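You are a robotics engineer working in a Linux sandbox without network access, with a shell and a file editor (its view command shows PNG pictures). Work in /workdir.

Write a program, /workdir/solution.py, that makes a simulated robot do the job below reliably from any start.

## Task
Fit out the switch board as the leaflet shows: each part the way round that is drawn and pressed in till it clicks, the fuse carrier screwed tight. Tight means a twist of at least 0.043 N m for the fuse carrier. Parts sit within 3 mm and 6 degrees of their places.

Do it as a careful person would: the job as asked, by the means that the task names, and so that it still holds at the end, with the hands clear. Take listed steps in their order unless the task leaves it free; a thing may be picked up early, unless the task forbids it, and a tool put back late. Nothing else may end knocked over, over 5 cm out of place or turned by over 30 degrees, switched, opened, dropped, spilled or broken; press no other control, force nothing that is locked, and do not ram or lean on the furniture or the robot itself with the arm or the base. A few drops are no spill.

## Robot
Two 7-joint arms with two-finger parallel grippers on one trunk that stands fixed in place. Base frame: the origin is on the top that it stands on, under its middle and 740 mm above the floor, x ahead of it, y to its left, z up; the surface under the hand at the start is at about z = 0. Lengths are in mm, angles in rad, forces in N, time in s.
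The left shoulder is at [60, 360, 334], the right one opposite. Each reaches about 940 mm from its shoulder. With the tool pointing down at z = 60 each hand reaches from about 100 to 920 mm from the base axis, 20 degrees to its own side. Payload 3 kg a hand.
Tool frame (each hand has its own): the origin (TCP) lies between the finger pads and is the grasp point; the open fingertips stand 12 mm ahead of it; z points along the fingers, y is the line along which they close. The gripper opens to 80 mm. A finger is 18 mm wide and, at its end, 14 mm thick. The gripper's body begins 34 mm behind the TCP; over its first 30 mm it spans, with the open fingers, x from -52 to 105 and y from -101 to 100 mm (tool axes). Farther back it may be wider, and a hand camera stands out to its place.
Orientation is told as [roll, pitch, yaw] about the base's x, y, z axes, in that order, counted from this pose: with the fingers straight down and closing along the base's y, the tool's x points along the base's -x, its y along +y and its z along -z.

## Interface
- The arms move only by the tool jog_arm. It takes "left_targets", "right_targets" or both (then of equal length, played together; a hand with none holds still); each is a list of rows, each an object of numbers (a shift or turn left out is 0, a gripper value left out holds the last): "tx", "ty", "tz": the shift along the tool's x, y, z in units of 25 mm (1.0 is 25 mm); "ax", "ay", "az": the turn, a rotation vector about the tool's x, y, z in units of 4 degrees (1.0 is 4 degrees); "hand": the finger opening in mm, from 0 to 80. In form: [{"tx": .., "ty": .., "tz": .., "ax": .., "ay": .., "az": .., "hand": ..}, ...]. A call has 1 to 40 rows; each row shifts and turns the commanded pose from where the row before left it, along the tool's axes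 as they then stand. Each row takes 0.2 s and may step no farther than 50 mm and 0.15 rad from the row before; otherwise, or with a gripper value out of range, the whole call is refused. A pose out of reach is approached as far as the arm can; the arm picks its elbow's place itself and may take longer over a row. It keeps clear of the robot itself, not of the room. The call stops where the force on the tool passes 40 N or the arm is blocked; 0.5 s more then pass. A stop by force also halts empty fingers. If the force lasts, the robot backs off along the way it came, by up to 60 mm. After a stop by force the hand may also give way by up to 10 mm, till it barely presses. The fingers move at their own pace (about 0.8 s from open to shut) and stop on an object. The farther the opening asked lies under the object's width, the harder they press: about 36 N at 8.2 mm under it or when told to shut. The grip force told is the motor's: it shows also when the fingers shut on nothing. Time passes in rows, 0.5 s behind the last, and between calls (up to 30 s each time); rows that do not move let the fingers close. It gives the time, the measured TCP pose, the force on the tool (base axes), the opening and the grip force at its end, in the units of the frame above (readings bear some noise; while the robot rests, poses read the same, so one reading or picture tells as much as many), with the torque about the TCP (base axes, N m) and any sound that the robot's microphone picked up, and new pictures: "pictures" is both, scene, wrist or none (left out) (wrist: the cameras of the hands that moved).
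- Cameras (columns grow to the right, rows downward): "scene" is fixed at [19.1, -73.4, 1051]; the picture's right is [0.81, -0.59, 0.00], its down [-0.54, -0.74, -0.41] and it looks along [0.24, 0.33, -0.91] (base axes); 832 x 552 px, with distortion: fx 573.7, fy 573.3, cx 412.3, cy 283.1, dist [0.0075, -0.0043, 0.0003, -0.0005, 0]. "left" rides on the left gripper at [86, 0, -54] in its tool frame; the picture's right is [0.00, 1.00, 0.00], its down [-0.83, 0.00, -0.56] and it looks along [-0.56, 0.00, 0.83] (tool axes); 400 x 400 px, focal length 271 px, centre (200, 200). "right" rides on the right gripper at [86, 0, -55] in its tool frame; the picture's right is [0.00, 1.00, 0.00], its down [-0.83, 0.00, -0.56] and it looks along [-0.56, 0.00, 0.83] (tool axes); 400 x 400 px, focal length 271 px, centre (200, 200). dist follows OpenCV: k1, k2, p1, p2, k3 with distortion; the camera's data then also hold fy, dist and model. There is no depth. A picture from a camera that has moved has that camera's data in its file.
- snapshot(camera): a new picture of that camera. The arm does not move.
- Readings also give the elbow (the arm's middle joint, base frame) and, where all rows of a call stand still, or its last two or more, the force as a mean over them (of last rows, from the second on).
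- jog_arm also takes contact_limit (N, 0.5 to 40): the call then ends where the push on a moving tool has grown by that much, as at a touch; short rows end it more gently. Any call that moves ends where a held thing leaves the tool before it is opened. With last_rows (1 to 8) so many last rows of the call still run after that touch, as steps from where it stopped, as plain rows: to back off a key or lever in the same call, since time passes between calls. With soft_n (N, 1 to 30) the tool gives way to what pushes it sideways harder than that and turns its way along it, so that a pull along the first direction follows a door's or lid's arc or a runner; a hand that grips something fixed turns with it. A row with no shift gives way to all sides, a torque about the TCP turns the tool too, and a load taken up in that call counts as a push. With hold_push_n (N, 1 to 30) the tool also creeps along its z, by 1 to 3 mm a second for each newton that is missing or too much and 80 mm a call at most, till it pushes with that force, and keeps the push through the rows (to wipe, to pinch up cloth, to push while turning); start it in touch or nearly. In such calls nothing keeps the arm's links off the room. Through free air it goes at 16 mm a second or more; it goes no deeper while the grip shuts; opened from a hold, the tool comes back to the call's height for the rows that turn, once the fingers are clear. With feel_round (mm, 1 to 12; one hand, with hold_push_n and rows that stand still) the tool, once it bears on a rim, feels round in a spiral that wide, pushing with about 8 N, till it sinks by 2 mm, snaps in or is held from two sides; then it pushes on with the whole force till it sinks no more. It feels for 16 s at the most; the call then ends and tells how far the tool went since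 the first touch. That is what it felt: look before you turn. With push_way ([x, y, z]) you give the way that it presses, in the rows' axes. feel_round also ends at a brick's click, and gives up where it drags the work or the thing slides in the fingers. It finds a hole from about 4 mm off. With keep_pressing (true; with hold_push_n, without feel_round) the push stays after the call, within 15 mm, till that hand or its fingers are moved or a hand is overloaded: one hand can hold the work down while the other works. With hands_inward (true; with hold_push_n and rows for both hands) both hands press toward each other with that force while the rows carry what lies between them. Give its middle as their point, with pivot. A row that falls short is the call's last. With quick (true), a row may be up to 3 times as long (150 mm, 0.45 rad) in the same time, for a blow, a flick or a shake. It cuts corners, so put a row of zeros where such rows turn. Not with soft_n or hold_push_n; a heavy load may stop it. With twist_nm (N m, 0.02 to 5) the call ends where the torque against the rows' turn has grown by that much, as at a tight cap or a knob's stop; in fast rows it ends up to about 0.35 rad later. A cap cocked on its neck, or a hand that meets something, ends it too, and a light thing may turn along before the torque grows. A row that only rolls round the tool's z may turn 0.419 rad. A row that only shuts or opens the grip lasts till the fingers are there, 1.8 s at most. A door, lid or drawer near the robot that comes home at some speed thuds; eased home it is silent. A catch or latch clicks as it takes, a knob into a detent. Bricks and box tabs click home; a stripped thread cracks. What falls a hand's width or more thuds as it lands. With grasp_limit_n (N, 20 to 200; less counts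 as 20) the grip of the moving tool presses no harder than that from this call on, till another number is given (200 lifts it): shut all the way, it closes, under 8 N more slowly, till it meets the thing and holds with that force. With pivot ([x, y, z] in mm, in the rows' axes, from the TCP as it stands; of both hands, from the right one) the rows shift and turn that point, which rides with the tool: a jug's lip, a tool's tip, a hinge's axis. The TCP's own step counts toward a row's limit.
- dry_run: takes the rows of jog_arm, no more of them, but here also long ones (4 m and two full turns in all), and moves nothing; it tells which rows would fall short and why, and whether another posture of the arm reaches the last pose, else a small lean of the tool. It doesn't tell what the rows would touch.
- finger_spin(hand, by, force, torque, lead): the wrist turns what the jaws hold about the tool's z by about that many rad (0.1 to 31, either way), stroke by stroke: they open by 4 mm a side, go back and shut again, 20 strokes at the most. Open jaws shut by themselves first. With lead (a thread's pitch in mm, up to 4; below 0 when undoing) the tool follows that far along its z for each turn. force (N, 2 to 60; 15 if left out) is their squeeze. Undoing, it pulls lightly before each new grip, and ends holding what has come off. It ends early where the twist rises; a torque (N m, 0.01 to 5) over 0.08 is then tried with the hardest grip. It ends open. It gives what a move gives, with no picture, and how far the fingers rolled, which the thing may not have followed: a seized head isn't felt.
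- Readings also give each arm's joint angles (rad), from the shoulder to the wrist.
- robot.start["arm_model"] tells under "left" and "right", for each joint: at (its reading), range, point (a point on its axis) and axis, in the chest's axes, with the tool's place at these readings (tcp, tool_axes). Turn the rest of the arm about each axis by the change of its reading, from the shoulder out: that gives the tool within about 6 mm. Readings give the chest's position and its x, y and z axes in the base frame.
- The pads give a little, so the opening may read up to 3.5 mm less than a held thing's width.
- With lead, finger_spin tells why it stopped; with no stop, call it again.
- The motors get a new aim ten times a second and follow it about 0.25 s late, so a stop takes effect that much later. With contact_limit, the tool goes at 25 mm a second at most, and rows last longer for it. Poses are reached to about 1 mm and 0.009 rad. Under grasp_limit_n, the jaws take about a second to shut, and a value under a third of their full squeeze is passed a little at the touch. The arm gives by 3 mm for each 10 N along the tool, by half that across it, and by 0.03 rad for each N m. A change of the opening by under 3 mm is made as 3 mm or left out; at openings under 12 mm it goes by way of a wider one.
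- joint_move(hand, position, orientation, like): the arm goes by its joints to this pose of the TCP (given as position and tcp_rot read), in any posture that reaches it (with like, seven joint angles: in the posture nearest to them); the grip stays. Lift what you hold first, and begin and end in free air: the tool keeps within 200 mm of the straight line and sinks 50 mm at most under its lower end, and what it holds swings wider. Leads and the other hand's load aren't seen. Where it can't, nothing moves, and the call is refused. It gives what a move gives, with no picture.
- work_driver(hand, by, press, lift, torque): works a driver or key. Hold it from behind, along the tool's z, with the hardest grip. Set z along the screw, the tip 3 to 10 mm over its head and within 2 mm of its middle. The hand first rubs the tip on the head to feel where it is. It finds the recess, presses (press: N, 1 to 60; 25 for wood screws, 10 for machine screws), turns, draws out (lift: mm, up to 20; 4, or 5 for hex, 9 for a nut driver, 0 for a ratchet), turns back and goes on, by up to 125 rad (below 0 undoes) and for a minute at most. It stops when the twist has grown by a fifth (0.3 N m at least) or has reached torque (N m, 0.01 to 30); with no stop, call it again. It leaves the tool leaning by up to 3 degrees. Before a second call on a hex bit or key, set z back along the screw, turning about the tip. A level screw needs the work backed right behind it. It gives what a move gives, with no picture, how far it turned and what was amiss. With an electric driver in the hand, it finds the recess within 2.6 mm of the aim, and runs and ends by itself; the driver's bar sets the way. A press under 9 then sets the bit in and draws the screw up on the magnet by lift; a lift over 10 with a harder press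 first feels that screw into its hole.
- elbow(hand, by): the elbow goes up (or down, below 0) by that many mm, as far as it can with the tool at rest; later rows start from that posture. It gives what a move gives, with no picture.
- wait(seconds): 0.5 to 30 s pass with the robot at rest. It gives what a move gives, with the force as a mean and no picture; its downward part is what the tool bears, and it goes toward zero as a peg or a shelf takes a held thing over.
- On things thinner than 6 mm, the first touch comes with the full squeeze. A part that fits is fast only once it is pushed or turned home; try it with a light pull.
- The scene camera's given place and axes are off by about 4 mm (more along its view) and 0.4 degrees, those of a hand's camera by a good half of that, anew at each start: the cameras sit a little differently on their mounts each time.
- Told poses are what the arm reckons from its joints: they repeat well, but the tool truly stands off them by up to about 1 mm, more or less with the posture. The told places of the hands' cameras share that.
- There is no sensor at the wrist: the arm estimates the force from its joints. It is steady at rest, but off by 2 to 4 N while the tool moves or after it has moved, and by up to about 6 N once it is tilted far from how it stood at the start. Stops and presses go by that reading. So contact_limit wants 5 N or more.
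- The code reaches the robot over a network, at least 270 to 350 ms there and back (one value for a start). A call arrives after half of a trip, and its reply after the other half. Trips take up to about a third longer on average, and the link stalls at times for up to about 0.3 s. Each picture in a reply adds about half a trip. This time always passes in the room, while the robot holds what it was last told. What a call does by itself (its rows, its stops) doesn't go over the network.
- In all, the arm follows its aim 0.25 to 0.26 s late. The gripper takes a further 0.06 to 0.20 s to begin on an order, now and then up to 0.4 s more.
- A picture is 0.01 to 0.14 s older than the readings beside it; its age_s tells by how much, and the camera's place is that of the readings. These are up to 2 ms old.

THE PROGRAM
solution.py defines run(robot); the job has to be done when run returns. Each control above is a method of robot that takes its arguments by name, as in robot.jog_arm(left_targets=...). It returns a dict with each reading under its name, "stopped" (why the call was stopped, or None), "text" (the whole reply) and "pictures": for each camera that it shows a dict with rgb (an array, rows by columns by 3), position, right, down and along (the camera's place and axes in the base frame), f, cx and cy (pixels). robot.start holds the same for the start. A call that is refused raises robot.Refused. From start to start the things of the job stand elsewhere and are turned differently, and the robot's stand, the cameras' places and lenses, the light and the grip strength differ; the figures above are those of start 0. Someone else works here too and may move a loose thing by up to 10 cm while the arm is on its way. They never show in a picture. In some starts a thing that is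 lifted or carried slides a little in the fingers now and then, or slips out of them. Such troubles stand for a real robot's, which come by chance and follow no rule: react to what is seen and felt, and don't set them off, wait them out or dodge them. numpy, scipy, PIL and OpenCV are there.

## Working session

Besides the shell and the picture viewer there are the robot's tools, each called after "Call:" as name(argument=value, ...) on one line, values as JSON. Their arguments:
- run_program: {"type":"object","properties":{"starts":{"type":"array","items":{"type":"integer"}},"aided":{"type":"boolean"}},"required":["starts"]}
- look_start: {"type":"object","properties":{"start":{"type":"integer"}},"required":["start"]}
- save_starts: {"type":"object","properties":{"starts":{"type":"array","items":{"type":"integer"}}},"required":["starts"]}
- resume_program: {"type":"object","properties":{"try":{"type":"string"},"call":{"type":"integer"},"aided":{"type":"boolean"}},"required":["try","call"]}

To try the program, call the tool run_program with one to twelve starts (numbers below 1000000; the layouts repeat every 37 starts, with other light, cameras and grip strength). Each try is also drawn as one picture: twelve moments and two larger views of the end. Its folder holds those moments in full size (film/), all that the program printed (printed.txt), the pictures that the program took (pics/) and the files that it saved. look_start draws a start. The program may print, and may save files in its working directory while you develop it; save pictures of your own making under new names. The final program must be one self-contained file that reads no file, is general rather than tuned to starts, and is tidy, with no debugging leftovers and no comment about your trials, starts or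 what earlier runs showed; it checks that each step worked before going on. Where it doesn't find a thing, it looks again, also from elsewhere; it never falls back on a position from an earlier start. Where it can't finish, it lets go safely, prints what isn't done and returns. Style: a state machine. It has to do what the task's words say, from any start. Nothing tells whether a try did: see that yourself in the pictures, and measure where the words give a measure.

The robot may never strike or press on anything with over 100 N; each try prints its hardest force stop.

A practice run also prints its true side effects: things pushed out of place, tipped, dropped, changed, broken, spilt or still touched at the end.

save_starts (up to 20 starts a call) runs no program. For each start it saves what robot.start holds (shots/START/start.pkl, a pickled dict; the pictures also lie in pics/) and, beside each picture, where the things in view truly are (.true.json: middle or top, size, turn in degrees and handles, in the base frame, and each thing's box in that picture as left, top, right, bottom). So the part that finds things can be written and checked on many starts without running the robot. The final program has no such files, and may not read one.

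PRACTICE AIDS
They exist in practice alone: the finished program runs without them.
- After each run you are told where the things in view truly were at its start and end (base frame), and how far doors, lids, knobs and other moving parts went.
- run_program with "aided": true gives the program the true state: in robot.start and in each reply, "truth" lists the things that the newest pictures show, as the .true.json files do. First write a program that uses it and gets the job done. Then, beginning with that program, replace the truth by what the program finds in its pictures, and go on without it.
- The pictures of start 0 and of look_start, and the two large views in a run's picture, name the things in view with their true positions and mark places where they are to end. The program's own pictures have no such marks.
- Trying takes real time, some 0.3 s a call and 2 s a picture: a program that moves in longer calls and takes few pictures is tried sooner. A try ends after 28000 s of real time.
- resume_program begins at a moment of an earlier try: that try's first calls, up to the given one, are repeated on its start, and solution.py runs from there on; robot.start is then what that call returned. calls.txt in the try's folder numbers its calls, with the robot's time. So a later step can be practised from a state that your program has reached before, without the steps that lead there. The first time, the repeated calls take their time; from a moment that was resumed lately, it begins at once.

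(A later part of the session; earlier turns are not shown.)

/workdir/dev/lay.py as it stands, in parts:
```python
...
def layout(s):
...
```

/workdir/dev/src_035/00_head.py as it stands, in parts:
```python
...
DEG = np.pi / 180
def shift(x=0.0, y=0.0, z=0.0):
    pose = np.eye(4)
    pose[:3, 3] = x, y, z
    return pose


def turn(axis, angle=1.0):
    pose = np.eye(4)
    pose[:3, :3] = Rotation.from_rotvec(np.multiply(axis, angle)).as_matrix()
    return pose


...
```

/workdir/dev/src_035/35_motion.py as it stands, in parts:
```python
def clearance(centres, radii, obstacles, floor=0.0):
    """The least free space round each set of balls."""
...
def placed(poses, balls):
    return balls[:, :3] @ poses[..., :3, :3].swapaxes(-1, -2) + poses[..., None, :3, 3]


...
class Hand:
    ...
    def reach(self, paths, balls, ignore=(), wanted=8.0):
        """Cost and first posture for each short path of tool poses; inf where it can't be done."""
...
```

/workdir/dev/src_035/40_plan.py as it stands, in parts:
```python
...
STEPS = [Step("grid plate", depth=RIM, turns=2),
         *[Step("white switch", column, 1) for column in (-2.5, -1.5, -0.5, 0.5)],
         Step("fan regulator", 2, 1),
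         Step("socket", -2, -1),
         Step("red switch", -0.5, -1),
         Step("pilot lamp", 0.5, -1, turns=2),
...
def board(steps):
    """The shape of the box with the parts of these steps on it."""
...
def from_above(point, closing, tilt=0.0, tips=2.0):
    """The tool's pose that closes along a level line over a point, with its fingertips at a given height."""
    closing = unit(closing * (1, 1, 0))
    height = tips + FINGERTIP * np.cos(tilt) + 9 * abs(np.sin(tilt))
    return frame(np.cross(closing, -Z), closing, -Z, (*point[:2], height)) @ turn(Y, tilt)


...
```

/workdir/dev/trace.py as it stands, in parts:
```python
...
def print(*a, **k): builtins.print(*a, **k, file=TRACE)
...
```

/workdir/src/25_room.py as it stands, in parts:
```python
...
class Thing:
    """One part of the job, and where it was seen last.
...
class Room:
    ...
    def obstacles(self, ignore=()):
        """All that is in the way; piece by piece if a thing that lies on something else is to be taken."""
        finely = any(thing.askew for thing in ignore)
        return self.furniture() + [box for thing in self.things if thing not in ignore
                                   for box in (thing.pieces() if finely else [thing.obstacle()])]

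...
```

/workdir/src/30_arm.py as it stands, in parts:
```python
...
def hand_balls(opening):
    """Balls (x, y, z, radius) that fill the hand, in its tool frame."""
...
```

```bash
cd /workdir && cat > dev/t57.py <<'EOF'
exec(open('dev/lay.py').read())
job=layout(25); room=job.room; P=job.planner
knob=Thing('knob',shift(169,377.5,0)); stand=next(t for t in room.things if t.kind=='fuse stand'); stand.pose=shift(-1,-1.5)@stand.pose
room.done=12; room.base.kind='board'; room.base.shape=board(STEPS[:12]); room.things=[room.base,stand,knob]
for aside,opening in ((0,42),(0,35),(-9,54),(9,54),(-19,74),(19,74)):
  L=[];T=[]
  for yaw in range(0,360,5):
    closing,beside=turn(Z,yaw*DEG)[:3,:2].T
    for off in (-.33,-.25,.25,.33):
      for tips,tilt in ((2,-35),(6,-37),(8,-38),(2,53),(6,57),(8,58.5)):
          T.append(from_above(knob.middle+beside*27.2*off+closing*aside,closing,tilt*DEG,tips)); L.append((yaw,off,tips,tilt))
  T=np.array(T);L=np.array(L)
  balls=hand_balls(opening); obs=room.obstacles([knob])
  paths=np.stack([T@shift(z=-70),T@shift(z=-23),T],1)
  free=np.concatenate([clearance(placed(p,balls),balls[:,3],obs,floor=-100).min(1) for p in np.array_split(paths,40)])
  fl=(placed(T,balls)[...,2]-balls[:,3]).min(1)
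  ok=np.flatnonzero((free>0)&(fl>=0)); print('aside',aside,opening,len(ok))
  if not len(ok): continue
  C=np.array([h.reach(paths[ok],balls,[knob])[0] for h in job.hands]).T
  for i in np.argsort(C.min(1))[:8]:
      if np.isfinite(C[i].min()): print('   ',L[ok[i]],'free %.1f floor %.1f'%(free[ok[i]],fl[ok[i]]),C[i])
EOF
python3 dev/t57.py
```

```text
aside 0 42 17
    [255.     0.33   8.   -38.  ] free 2.0 floor 1.7 [2.1 inf]
    [250.     0.33   8.   -38.  ] free 1.1 floor 1.7 [2.31  inf]
    [255.     0.33   6.   -37.  ] free 0.9 floor 1.6 [2.44  inf]
    [250.     0.33   6.   -37.  ] free 0.0 floor 1.6 [2.64  inf]
aside 0 35 19
    [255.     0.33   8.   -38.  ] free 2.0 floor 1.7 [2.1 inf]
    [250.     0.33   8.   -38.  ] free 1.1 floor 1.7 [2.31  inf]
    [255.     0.33   6.   -37.  ] free 0.9 floor 1.6 [2.44  inf]
    [250.     0.33   6.   -37.  ] free 0.0 floor 1.6 [2.64  inf]
    [130.    -0.33   6.    57.  ] free 0.9 floor 1.2 [ inf 3.25]
    [130.    -0.33   8.    58.5 ] free 0.2 floor 1.4 [ inf 3.36]
aside -9 54 15
    [250.     0.33   6.   -37.  ] free 2.6 floor 1.6 [ 2. inf]
    [250.     0.33   8.   -38.  ] free 1.8 floor 1.7 [2.13  inf]
    [250.     0.33   2.   -35.  ] free 1.9 floor 1.6 [2.33  inf]
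    [245.     0.33   2.   -35.  ] free 1.7 floor 1.6 [2.35  inf]
    [245.     0.33   6.   -37.  ] free 0.5 floor 1.6 [2.51  inf]
    [250.     0.25   6.   -37.  ] free 0.7 floor 1.6 [2.52  inf]
    [240.     0.33   2.   -35.  ] free 0.2 floor 1.6 [2.69  inf]
    [135.    -0.33   2.    53.  ] free 0.3 floor 2.2 [ inf 4.57]
aside 9 54 29
    [260.     0.33   8.   -38.  ] free 0.9 floor 1.7 [2.35  inf]
    [120.    -0.25   8.    58.5 ] free 1.4 floor 1.4 [ inf 3.02]
    [120.    -0.33   8.    58.5 ] free 1.1 floor 1.4 [ inf 3.09]
    [120.    -0.33   6.    57.  ] free 1.1 floor 1.2 [ inf 3.16]
    [125.    -0.33   6.    57.  ] free 1.0 floor 1.2 [inf 3.2]
    [125.    -0.33   8.    58.5 ] free 0.3 floor 1.4 [ inf 3.31]
    [120.    -0.25   6.    57.  ] free 0.3 floor 1.2 [ inf 3.38]
aside -19 74 17
    [75.   -0.33  8.   58.5 ] free 2.1 floor 1.4 [1.91 2.98]
    [245.     0.33   2.   -35.  ] free 2.3 floor 1.6 [2.22  inf]
    [75.   -0.25  8.   58.5 ] free 0.0 floor 1.4 [2.45 3.54]
    [245.     0.33   6.   -37.  ] free 0.5 floor 1.6 [2.53  inf]
    [240.     0.33   2.   -35.  ] free 0.2 floor 1.6 [2.71  inf]
    [245.     0.25   2.   -35.  ] free 0.4 floor 1.6 [2.73  inf]
aside 19 74 27
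    [115.    -0.33   8.    58.5 ] free 4.5 floor 1.4 [ inf 2.25]
    [265.     0.33   8.   -38.  ] free 1.3 floor 1.7 [2.25  inf]
    [265.     0.33   6.   -37.  ] free 0.8 floor 1.6 [2.45  inf]
    [120.    -0.33   8.    58.5 ] free 3.7 floor 1.4 [ inf 2.45]
    [115.    -0.25   8.    58.5 ] free 3.7 floor 1.4 [ inf 2.45]
    [115.    -0.33   6.    57.  ] free 2.9 floor 1.2 [inf 2.7]
    [120.    -0.25   8.    58.5 ] free 1.5 floor 1.4 [ inf 3.01]
    [125.    -0.33   8.    58.5 ] free 1.1 floor 1.4 [ inf 3.14]
```

```bash
cd /workdir && cat src/40_plan.py
```

```text
# ----------------------------------------------------------------------------
# The leaflet's steps, and the grips that serve them
# ----------------------------------------------------------------------------

class Step:
    """One part and its seat, in the frame of the box."""

    def __init__(self, kind, column=0.0, row=0.0, height=0.0, depth=BODY, turns=1):
        self.kind, self.depth = kind, depth
        self.seats = [shift(column * PITCH, row * ROW, DECK + height) @ turn(Z, 2 * np.pi * k / turns)
                      for k in range(turns)]


STEPS = [Step("grid plate", depth=RIM, turns=2),
         *[Step("white switch", column, 1) for column in (-2.5, -1.5, -0.5, 0.5)],
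         Step("fan regulator", 2, 1),
         Step("socket", -2, -1),
         Step("red switch", -0.5, -1),
         Step("pilot lamp", 0.5, -1, turns=2),
         Step("fuse holder", 1.5, -1),
         Step("charging port", 2.5, -1, turns=2),
         Step("fuse carrier", 1.5, -1, height=FLANGE + 1.5, depth=21.5, turns=12),
         Step("knob", 2, 1, height=FLANGE + 1, depth=10.0, turns=12)]


def board(steps):
    """The shape of the box with the parts of these steps on it."""
    solids = list(SHAPES["back box"].solids)
    for step in steps:
        hidden = -PLATE_THICK if step.kind == "grid plate" else 0
        solids += [(apply(step.seats[0], points), paint) for points, paint in SHAPES[step.kind].solids
                   if points[:, 2].max() > hidden]
    return Shape(solids, spacing=3.0)


class Way(collections.namedtuple("Way", "cost thing hand grip width posture purpose goal spare",
                                 defaults=[None] * 7 + [()])):
    """How a thing is to be taken, what is done with it next, where it may go and what space it must leave free."""

    def __lt__(self, other):
        return self.cost < other.cost

    def __bool__(self):
        return bool(np.isfinite(self.cost))


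NO_WAY = Way(np.inf)
DEAD_END = 30.0
HOVER = 70.0
SPARE = 14.0
CAP, KNOB = 16.0, 27.0
BAR = 2 * ROW - SLOT
TILTS = (0, -8, 8, -16, 16, -24, 24, -31, 33, 43, 53)
MEETINGS = [shift(x, y, z) for z in (130, 180) for x in (420, 380, 340) for y in (0, -70, 90)]


def front_grips(kind):
    """The part's poses in the tool frame with which it can be fitted, and its width there."""
    if kind == "grid plate":
        return [inv(shift(s * PITCH / 2, 0, -1.5) @ turn(Z, yaw) @ DOWN) for s in (-1, 1) for yaw in (0, np.pi)], BAR
    if kind == "knob":
        return [inv(shift(z=13) @ turn(Z, yaw * DEG) @ DOWN) for yaw in range(0, 360, 30)], KNOB
    if kind == "fuse carrier":
        return [inv(shift(z=18) @ turn(Z, yaw * DEG) @ DOWN) for yaw in range(0, 360, 30)], CAP
    return [inv(shift(z=12.5) @ turn(Z, yaw) @ DOWN) for yaw in (0, np.pi)], FLANGE_LENGTH


def extent(shape, axis):
    return abs(axis) @ (shape.high - shape.low)


def from_above(point, closing, tilt=0.0, tips=2.0):
    """The tool's pose that closes along a level line over a point, with its fingertips at a given height."""
    closing = unit(closing * (1, 1, 0))
    height = tips + FINGERTIP * np.cos(tilt) + 9 * abs(np.sin(tilt))
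    return frame(np.cross(closing, -Z), closing, -Z, (*point[:2], height)) @ turn(Y, tilt)


def side_grip(kind, pose):
    """For a part that lies on its side: the grip that leaves its face to the other hand, and its width there."""
    closing = np.cross(Z, pose[:3, 2])
    if kind == "fuse carrier":
        return inv(from_above(apply(pose, (0, 0, -3)), closing)) @ pose, CAP
    across = abs(closing @ pose[:3, 0]) > 0.7
    width = extent(SHAPES[kind], X) - 3 if across else BODY_LENGTH
    point = apply(pose, (0, 0, -12.5))
    return inv(from_above(point, closing, tips=max(point[2] - 9, 2))) @ pose, width


def taking_grip(kind, side):
    """The front grip with which the other hand takes a part out of a side grip, and its width there."""
    toward = unit(inv(side)[:3, 2] * (1, 1, 0))
    if kind != "fuse carrier":
        toward = np.round(toward)
    grips, width = front_grips(kind)
    grip = inv(frame(toward, np.cross(-Z, toward), -Z, inv(grips[0])[:3, 3]))
    return grip, width if kind == "fuse carrier" else extent(SHAPES[kind], grip[1, :3])


def heading(thing):
    """The bearing of a module's most level axis, or of a round part's own."""
    axis = abs(thing.pose[2, :3]).argmin() if thing.kind in MODULES else 2
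    return np.arctan2(thing.pose[1, axis], thing.pose[0, axis])


def slant(thing, closing):
    """The angle by which fingers that close along a line meet a small part's faces askew."""
    cosines = np.minimum(abs(closing @ thing.pose[:3, :3]), 1)
    return np.arccos(cosines.max() if thing.kind in MODULES else max(cosines[2], min(norm(cosines[:2]), 1)))


def carrying_grips(thing, done):
    """(doubt, grip, width) for carrying a thing to another place, the least doubtful first."""
    if thing.kind == "board" and done > 3:
        return [(0, grip @ inv(STEPS[3].seats[0]), FLANGE_LENGTH) for grip in front_grips(STEPS[3].kind)[0]]
    if thing.kind in ("grid plate", "board"):
        return [(0, grip @ shift(z=-DECK * (thing.kind == "board")), BAR) for grip in front_grips("grid plate")[0]]
    if thing.kind == "back box":
        return [(0, inv(turn(Z, k * np.pi / 2) @ shift((PLATE_SIZE[k % 2] - WALL) / 2, 0, BOX_HEIGHT - 8)
                        @ turn(Z, yaw * DEG) @ DOWN), WALL) for k in range(4) for yaw in (-90, 90)]
    pose, grips = thing.pose, []
    bulk = apply(pose, thing.shape.bulk)
    for yaw in range(0, 360, 15):
        closing, beside = turn(Z, heading(thing) + yaw * DEG)[:3, :2].T
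        span, breadth = apply(pose, thing.shape.corners) @ closing, bulk @ beside
        skew = np.interp(slant(thing, closing) / DEG, (7, 15, 45), (0, 2.5, 3))
        for offset, depth, tilt in itertools.product((0, -0.25, 0.25), (18, 11, 7)[:2 + thing.askew], TILTS):
            point = (closing * (span.min() + np.ptp(span) / 2)
                     + beside * (breadth.min() + np.ptp(breadth) * (0.5 + offset)))
            tool = from_above(point, closing, tilt * DEG, max(bulk[:, 2].max() - depth, 2))
            doubt = skew + abs(tilt) / 50 + 2 * abs(offset) + (18 - depth) / 12
            grips.append((doubt, inv(tool) @ pose, 4 * np.ceil(np.ptp(span) / 4)))
    return sorted(grips, key=lambda grip: grip[0])


def wrong_way_up(kind, pose):
    return pose[2, 2] < (0.9 if kind == "knob" else -0.5)


def rests_for(thing):
    """How a thing may be laid down: as it lies or, if it lies the wrong way up, tipped so far that it topples on."""
    pose = thing.pose
    if thing.kind in BIG_PARTS:
        return [np.eye(4)]
    tipped = [turn(turn(Z, heading(thing) + yaw * DEG)[:3, 0], 70 * DEG) @ pose for yaw in range(0, 360, 90)]
    return [pose] + [rest for rest in tipped if wrong_way_up(thing.kind, pose) and rest[2, 2] > pose[2, 2] + 0.4]


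def approach(tool):
    """The short path to a grasp or a seat."""
    return [tool @ shift(z=-HOVER), tool @ shift(z=-HOVER / 3), tool]


class Planner:
    """Weighs which thing is taken next, by which hand and how, and where it goes."""

    def __init__(self, room, hands):
        self.room, self.hands, self.site = room, hands, None

    def grasp_costs(self, hand, thing, poses, grips, width):
        """Costs and postures for taking a thing from poses, or leaving it there; more where the camera can't see it."""
        paths = np.reshape([approach(pose @ inv(grip)) for pose, grip in zip(poses, grips)], (-1, 3, 4, 4))
        costs, postures = hand.reach(paths, hand_balls(min(width + SPARE, OPEN)), ignore=[thing])
        if thing.kind in SMALL_PARTS and len(paths):
            middles = np.array([apply(pose, thing.shape.middle) for pose in poses])
            costs += 0.7 * self.room.base.obstacle().hides(middles[:, None], (paths[:, :2] @ CAMERA)[..., :3, 3]).sum(1)
        return costs, postures

    def seating(self, hand, step, grip):
        """Cost, posture and seat for fitting a part that is held so."""
        balls = np.vstack([hand_balls(54), load_balls(SHAPES[step.kind], grip)])
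        paths = [approach(self.room.base.pose @ seat @ inv(grip)) for seat in step.seats]
        costs, postures = hand.reach(paths, balls, self.room.things)
        costs[1:] += 0.5 * (len(step.seats) == 2 and step.kind != "grid plate")
        return costs.min(), postures[costs.argmin()], step.seats[costs.argmin()]

    def meeting(self, giver, side, taking):
        """Cost, postures and the part's pose for a handover, both hands leaning to their own sides."""
        lean = turn(Z, -giver.side * np.pi / 2) @ DOWN @ turn(Y, -45 * DEG) @ side
        poses = [place @ lean for place in MEETINGS]
        given, giving = giver.reach([[pose @ inv(side), pose @ inv(side) @ shift(z=-HOVER)] for pose in poses],
                                    hand_balls(OPEN), wanted=25)
        taken, postures = giver.partner.reach([approach(pose @ inv(taking)) for pose in poses],
                                              hand_balls(OPEN), wanted=25)
        costs = given + taken + [pose[2, 3] / 200 + sum(
            thing.obstacle().distance(pose[:3, 3] * (1, 1, 0) + 30 * Z) < 50
            for thing in self.room.things if thing.kind in BIG_PARTS) for pose in poses]
        best = costs.argmin()
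        return costs[best], giving[best], postures[best], poses[best]

    def direct(self, step, thing, poses):
        """For each pose of a part, the best way to its seat."""
        best = [NO_WAY] * len(poses)
        if wrong_way_up(thing.kind, poses[0]) or thing.askew and thing.kind in SMALL_PARTS:
            return best
        for hand in self.hands:
            if poses[0][2, 2] > 0.9:
                (grips, width), purpose = front_grips(thing.kind), State.INSERT
                ways = [(grip, self.seating(hand, step, grip)[0]) for grip in grips]
            else:
                (grip, width), purpose = side_grip(thing.kind, poses[0]), State.HAND_OVER
                taking, _ = taking_grip(thing.kind, grip)
                ways = [(grip, min(self.seating(hand.partner, step, taking)[0], 4.0)
                         + (4 if abs(taking[1, 1]) < 0.9 and thing.kind != "fuse carrier" else 0))]
            for grip, later in ways:
                if np.isfinite(later):
                    costs, postures = self.grasp_costs(hand, thing, poses, [grip] * len(poses), width)
                    best = [min(old, Way(cost + later, thing, hand, grip, width, posture, purpose))
                            for old, cost, posture in zip(best, costs, postures)]
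        return best

    def pickups(self, thing, rest=None):
        """The best ways to lift a thing from where it lies, if asked so that it can be laid down another way."""
        ways, grips, balls = [], carrying_grips(thing, self.room.done), hand_balls(OPEN)
        if rest is not None and thing.kind in SMALL_PARTS:
            tools = rested(thing.shape, rest, (0, 0)) @ inv([grip for _, grip, _ in grips])
            grips = list(itertools.compress(grips, clearance(placed(tools, balls), balls[:, 3], []) > 0))
        for start in range(0, len(grips), 130):
            if ways and min(ways).cost < grips[start][0] + 0.6:
                break
            some = sorted(grips[start:start + 130], key=lambda grip: grip[2])
            for width, group in itertools.groupby(some, key=lambda grip: grip[2]):
                doubts, alike, _ = zip(*group)
                for hand in self.hands:
                    costs, postures = self.grasp_costs(hand, thing, [thing.pose] * len(alike), alike, width)
                    ways += [Way(cost, thing, hand, grip, width, posture, State.SET_DOWN)
                             for cost, grip, posture in zip(costs + doubts, alike, postures) if np.isfinite(cost)]
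        return sorted(ways)[:6]

    def free_poses(self, thing, rest, obstacles):
        """Poses on the bench with the most room round them, those between the arms first."""
        cell = 10
        xs, ys = np.arange(100, 620, cell), np.arange(-340, self.room.edge, cell)
        points = np.stack(np.broadcast_arrays(xs[:, None], ys, 10.0), -1)
        room = np.float32(np.min([obstacle.distance(points) for obstacle in obstacles], 0))
        points = points[(points[..., 0] > 190) & (points[..., 0] < 520)]
        poses = []
        for yaw in range(0, 360, 45 if thing.kind in BIG_PARTS else 30):
            pose = rested(thing.shape, turn(Z, yaw * DEG) @ rest, (0, 0))
            outline = points[:, None] + apply(pose, load_balls(thing.shape, np.eye(4))[:, :3])
            free = sample(room, (outline[..., 1::-1] - (ys[0], xs[0])) / cell).min(1) - 14
            merit = np.where(free > 4, np.minimum(free, 60) - 0.08 * norm(points - (370, 40, 10)), -np.inf)
            for _ in range(6):
                if np.isfinite(merit.max()):
                    place = points[merit.argmax()]
                    poses.append(shift(*place[:2]) @ pose)
                    merit[norm(points - place) < 60] = -np.inf
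        return poses

    def plate_costs(self):
        """For each hand, how awkward it is to take the plate: where it lies, or where the other hand can put it."""
        plate = next((thing for thing in self.room.things if thing.kind == "grid plate"), None)
        if plate is None:
            return np.zeros(len(self.hands))
        grips = front_grips(plate.kind)[0]
        places = [plate.pose, *self.free_poses(plate, plate.pose, self.room.obstacles([plate]))]
        poses = np.repeat(places, len(grips), 0)
        costs = np.array([self.grasp_costs(hand, plate, poses, itertools.cycle(grips), BAR)[0] for hand in self.hands])
        costs = costs.reshape(len(self.hands), -1, len(grips)).min(2)
        return np.minimum(np.minimum(costs[:, 0], 1 + costs.max(0).min()), 8) / 2

    def board_costs(self, poses):
        """How awkward the work is with the box at each of these poses, also if it gets shifted a little."""
        poses = np.array(poses)
        costs = self.seat_costs(poses)
        for offset in 8 * np.array([X, -X, Y, -Y]):
            left = costs < 4
            if left.any():
                costs[left] = np.clip(self.seat_costs(shift(*offset) @ poses[left]), costs[left], 4)
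        return costs

    def seat_costs(self, poses):
        """How awkward the seats are to reach and the carrier to turn, with the box at each of these poses."""
        balls, spin = hand_balls(CAP + 8), np.array(STEPS[-2].seats) @ inv(front_grips("fuse carrier")[0][0])
        free = clearance(placed(poses[:, None] @ spin, balls), balls[:, 3], self.room.leaflets).min(1)
        worst = np.where(free > 8, 0.0, np.inf)
        for step in self.room.steps:
            grips, left = front_grips(step.kind)[0][:4], np.isfinite(worst)
            paths = [approach(raised(pose, 5) @ step.seats[0] @ inv(grip)) for pose in poses[left] for grip in grips]
            costs = np.array([hand.reach(paths, hand_balls(54), self.room.things)[0] for hand in self.hands])
            if step.kind == "grid plate":
                costs += self.plate_costs()[:, None]
            worst[left] = np.maximum(worst[left], costs.min(0).reshape(-1, len(grips)).min(1))
        return worst

    def loose_parts(self):
        return [thing for thing in self.room.things if thing.kind in SMALL_PARTS and thing.kind != "fuse stand"]

    def in_the_way(self, pose):
        """The loose parts that lie where the box would stand at this pose."""
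        site = Obstacle.between(SHAPES["back box"].low, SHAPES["back box"].high, pose=pose)
        return [part for part in self.loose_parts() if site.distance(part.obstacle().corners()).min() < 8]

    def destinations(self, thing, rest, spare):
        """Poses at which a thing may be left, and what each costs from there on."""
        room = self.room
        poses = self.free_poses(thing, rest, room.obstacles([thing]) + list(spare))
        if thing is room.base:
            if thing in room.things:
                poses += self.free_poses(thing, rest, room.obstacles([thing] + self.loose_parts()) + list(spare))
            elif not self.in_the_way(self.site):
                poses.append(self.site)
            clearing = [0.7 * len(self.in_the_way(pose)) for pose in poses]
            return poses, self.board_costs(poses) + clearing if poses else []
        if wrong_way_up(thing.kind, rest) or thing.askew:
            return poses, np.full(len(poses), 14 - 10 * max(rest[2, 2], -0.95) * wrong_way_up(thing.kind, rest))
        step = next(step for step in room.steps if step.kind == thing.kind)
        return poses, np.minimum([way.cost for way in self.direct(step, thing, poses)], DEAD_END) if poses else []

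    def detour(self, thing, spare=()):
        """The best way to carry a thing to a better place, or to turn it over."""
        ways = [NO_WAY]
        for rest in rests_for(thing):
            starts = self.pickups(thing, rest)
            poses, later = self.destinations(thing, rest, spare) if starts else ([], [])
            for way in starts if poses else []:
                costs = self.grasp_costs(way.hand, thing, poses, [way.grip] * len(poses), way.width)[0] + later
                ways.append(way._replace(cost=way.cost + 1 + costs.min(), goal=poses[costs.argmin()], spare=spare))
        return min(ways)

    def rescue(self):
        """The way to lay a thing on the bench that has fallen on something else; the plate is fitted from there."""
        return min([self.detour(thing) for thing in self.room.things if thing.askew and thing.kind != "grid plate"],
                   default=NO_WAY)

    def move_board(self):
        """The way to carry the board to a better place, or first a part that lies there."""
        way = self.detour(self.room.base)
        if not way:
            return self.make_room(self.room.base)
        self.site, spare = way.goal, [Obstacle.between((-100, -90, 0), (100, 90, 60), 10, way.goal)]
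        return min([self.detour(part, spare) for part in self.in_the_way(way.goal)], default=way)

    def make_room(self, thing):
        """The way to carry off a neighbour that keeps the hands from a thing, the culprit first if there is one."""
        room, spare = self.room, [Obstacle(shift(*thing.middle), (0, 0, 0), 150)]
        fixed = [thing] + [other for other in room.things if other.kind == "fuse stand"] + [room.base] * (room.done > 1)
        distances = {other: thing.obstacle().distance(other.obstacle().corners()).min() + 200 * (other is room.base)
                     for other in room.things if other not in fixed and other.obstacle().distance(thing.middle) < 160}
        near = sorted(distances, key=distances.get)
        for other in itertools.chain((other for other in near if self.frees(thing, [other])), near):
            way = self.detour(other, spare)
            if way:
                self.site = way.goal
                return way
        return NO_WAY

    def frees(self, thing, others, base=None):
        """Whether a thing can be lifted well once others are gone, if given with another shape on the box."""
        things, shape = self.room.things, self.room.base.shape
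        self.room.things, self.room.base.shape = [each for each in things if each not in others], base or shape
        ways = self.pickups(thing)
        self.room.things, self.room.base.shape = things, shape
        return bool(ways) and ways[0].cost < (4 if base is None else 3)

    def preparation(self):
        """While the board is bare: the way to move it if it stands badly, or a part that it would shut in."""
        room, finished = self.room, board(STEPS[:-2])
        if self.board_costs([room.base.pose])[0] > 3:
            return self.move_board()
        loose = [thing for thing in room.things if thing is not room.base and thing.kind != "fuse stand"]
        for thing in self.loose_parts():
            if room.base.obstacle().distance(thing.middle) < 170 and not self.frees(thing, loose, finished):
                way = self.detour(thing)
                way = way if way.cost < 7 else self.make_room(thing) or way
                if way:
                    return way
        return NO_WAY

    def next_way(self, parts):
        """The best way to bring one of these parts nearer to its seat."""
        step = self.room.steps[0]
        grips = front_grips(step.kind)[0]
        if np.isinf([self.seating(hand, step, grip)[0] for hand in self.hands for grip in grips]).all():
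            return self.move_board()
        way = min(self.direct(step, thing, [thing.pose])[0] for thing in parts)
        if way.cost > 3.5:
            way = min(way, *[self.detour(thing) for thing in parts])
        return way if way.cost < DEAD_END else min(self.make_room(thing) for thing in parts) or way

    def viewpoint(self, place, side):
        """Cost, hand, posture and pose for a free look at a place, if possible from a given side."""
        poses = np.array([shift(*place) @ turn(Z, yaw * DEG) @ DOWN @ turn(Y, tilt * DEG) @ shift(z=-distance)
                          for distance in (190, 240) for tilt in (0, -20) for yaw in range(0, 360, 30)])
        eyes = (poses @ CAMERA)[:, :3, 3]
        extra = norm(eyes - place) / 95
        extra += [5 * any(screen.hides(place[None], eye)[0] for screen in self.room.screens()
                          if screen.distance(place) > 0) for eye in eyes]
        extra -= 3 * unit(eyes - place) @ side
        options = []
        for hand in self.hands:
            costs, postures = hand.reach(poses[:, None], hand.balls(), wanted=25)
            hindered = hand.load.kind in BIG_PARTS if hand.load else hand.partner.load is not None
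            costs += extra + 0.3 * abs(postures - hand.joints).max(1) + (0, 20 if hand.load else 10)[hindered]
            options.append((costs.min(), hand, postures[costs.argmin()], poses[costs.argmin()]))
        return min(options, key=lambda option: option[0])
```

```bash
cd /workdir && cat dev/t57.py && cat dev/t48.py && cat dev/plan1.py && cat dev/lay.py
```

```text
exec(open('dev/lay.py').read())
job=layout(25); room=job.room; P=job.planner
knob=Thing('knob',shift(169,377.5,0)); stand=next(t for t in room.things if t.kind=='fuse stand'); stand.pose=shift(-1,-1.5)@stand.pose
room.done=12; room.base.kind='board'; room.base.shape=board(STEPS[:12]); room.things=[room.base,stand,knob]
for aside,opening in ((0,42),(0,35),(-9,54),(9,54),(-19,74),(19,74)):
  L=[];T=[]
  for yaw in range(0,360,5):
    closing,beside=turn(Z,yaw*DEG)[:3,:2].T
    for off in (-.33,-.25,.25,.33):
      for tips,tilt in ((2,-35),(6,-37),(8,-38),(2,53),(6,57),(8,58.5)):
          T.append(from_above(knob.middle+beside*27.2*off+closing*aside,closing,tilt*DEG,tips)); L.append((yaw,off,tips,tilt))
  T=np.array(T);L=np.array(L)
  balls=hand_balls(opening); obs=room.obstacles([knob])
  paths=np.stack([T@shift(z=-70),T@shift(z=-23),T],1)
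  free=np.concatenate([clearance(placed(p,balls),balls[:,3],obs,floor=-100).min(1) for p in np.array_split(paths,40)])
  fl=(placed(T,balls)[...,2]-balls[:,3]).min(1)
  ok=np.flatnonzero((free>0)&(fl>=0)); print('aside',aside,opening,len(ok))
  if not len(ok): continue
  C=np.array([h.reach(paths[ok],balls,[knob])[0] for h in job.hands]).T
  for i in np.argsort(C.min(1))[:8]:
      if np.isfinite(C[i].min()): print('   ',L[ok[i]],'free %.1f floor %.1f'%(free[ok[i]],fl[ok[i]]),C[i])
exec(open('dev/lay.py').read())
job=layout(25); room=job.room; P=job.planner
print([(t.kind,t.middle.round()) for t in room.things])
knob=Thing('knob',shift(170,379,0)); stand=next(t for t in room.things if t.kind=='fuse stand')
room.done=12; room.base.kind='board'; room.base.shape=board(STEPS[:12]); room.things=[room.base,stand,knob]
print('shoulders',[h.arm.shoulder for h in job.hands])
print('pickups',[(w.cost,w.hand.name) for w in P.pickups(knob)])
grips=carrying_grips(knob,12); print(len(grips))
for hand in job.hands:
    balls=hand_balls(28+SPARE)
    paths=np.array([approach(knob.pose@inv(g)) for _,g,_ in grips])
    obs=room.obstacles([knob])
    free=np.array([clearance(placed(paths,balls),balls[:,3],[o],floor=-100).min(1) for o in obs])
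    fl=(placed(paths,balls)[...,2]-balls[:,3]).min((1,2))
    ok=(free.min(0)>0)&(fl>=0)
    print(hand.name,'hand free',ok.sum(),'best',free.min(0)[fl>=0].max())
    for i in np.argsort(-np.where(fl>=0,free.min(0),-99))[:12]:
        every=hand.arm.postures(paths[i]); st=hand.arm.strain(every)
        print('  ',grips[i][0].round(2),paths[i,2][:3,2],paths[i,2][:3,1],paths[i,2][:3,3],'free %.1f'%free[:,i].min(),free[:,i].argmin(),'strain',np.nanmin(st,1))
exec(open('dev/lay.py').read())
def simulate(job,s):
    room=job.room; P=job.planner; out=[]; t0=time.time(); n=0
    while room.steps and n<30:
        step=room.steps[0]; parts=[t for t in room.things if t.kind==step.kind]
        if parts:
            way=P.preparation() if room.done<2 else NO_WAY; tag='P' if way else ''
            way=way or P.next_way(parts); th=way.thing or parts[0]
            txt='%s%s%s%s %.1f'%(tag,'B'*bool(way.spare),th.kind.split()[-1][:4],tuple(th.middle[:2].round().astype(int).tolist()),way.cost)
            if way and way.purpose is State.SET_DOWN:
                room.things.remove(th)
                poses,later=P.destinations(th,th.pose,way.spare); c,_=P.grasp_costs(way.hand,th,poses,[way.grip]*len(poses),way.width)
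                th.pose=poses[(c+later).argmin()]; n+=1; room.things.append(th)
                out.append(txt+('>%d,%d'%tuple(th.middle[:2]) if th is room.base else '')); continue
            room.things.remove(th)
            if way.cost>3.5: out.append(txt+'!!'*(not way))
        room.done+=1; room.base.kind='board'; room.base.shape=board(STEPS[:room.done])
    print(s,' '.join(out).replace(', ',','),'%.0fs'%(time.time()-t0),flush=True)
for s in sys.argv[1:]:
    if '_' in s:
        R=Run(s); job=R.job(min(k[0] for k in R.saves if k[1]=='CHOOSE'),'CHOOSE'); job.planner.site=None
    else: job=layout(int(s))
    simulate(job,s)
exec(open('dev/data.py').read())
class Fake:
    Refused=RuntimeError
    def __init__(s,start): s.start=start
def layout(s):
    T={}
    for f in glob.glob(f'shots/{s}/pics/*.true.json'):
        d=json.load(open(f)); d=d if isinstance(d,list) else d.get('things',d)
        for t in d: T[(t['name'],tuple(round(x) for x in t['centre']))]=t
    job=Job(Fake(pickle.load(open(f'shots/{s}/start.pkl','rb')))); room=job.room; room.leaflets=[]
    for t in T.values():
        t.setdefault('tilt',0)
        if NM.get(t['name'],t['name']) in SHAPES and abs(t['centre'][2])<30:
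            n,p=true_pose(t); room.things.append(Thing(n,rested(SHAPES[n],p,t['centre'])))
        elif abs(t['centre'][2]-133)<3: room.leaflets.append(leaflet(shift(*t['centre'][:2])@turn(Z,(t['yaw']+90)*DEG)@shift(-97)))
    ys=[t.middle[1]+(110 if t.kind in BIG_PARTS else 45) for t in room.things]
    room.edge=max(max(ys),545); room.neighbour=Obstacle.between((0,room.edge+85,0),(725,2000,115))
    room.base=next(t for t in room.things if t.kind=='back box')
    for h in job.hands: put(h,h.parked)
    return job
def put(h,q):
    P=h.arm.tool_poses(q[None])[0]; h.readings[h.name+'_joint angles']=q; h.readings[h.name+'_position']=P[:3,3]; h.readings[h.name+'_tcp_rot']=Rotation.from_matrix((P@DOWN)[:3,:3]).as_euler('xyz')
```

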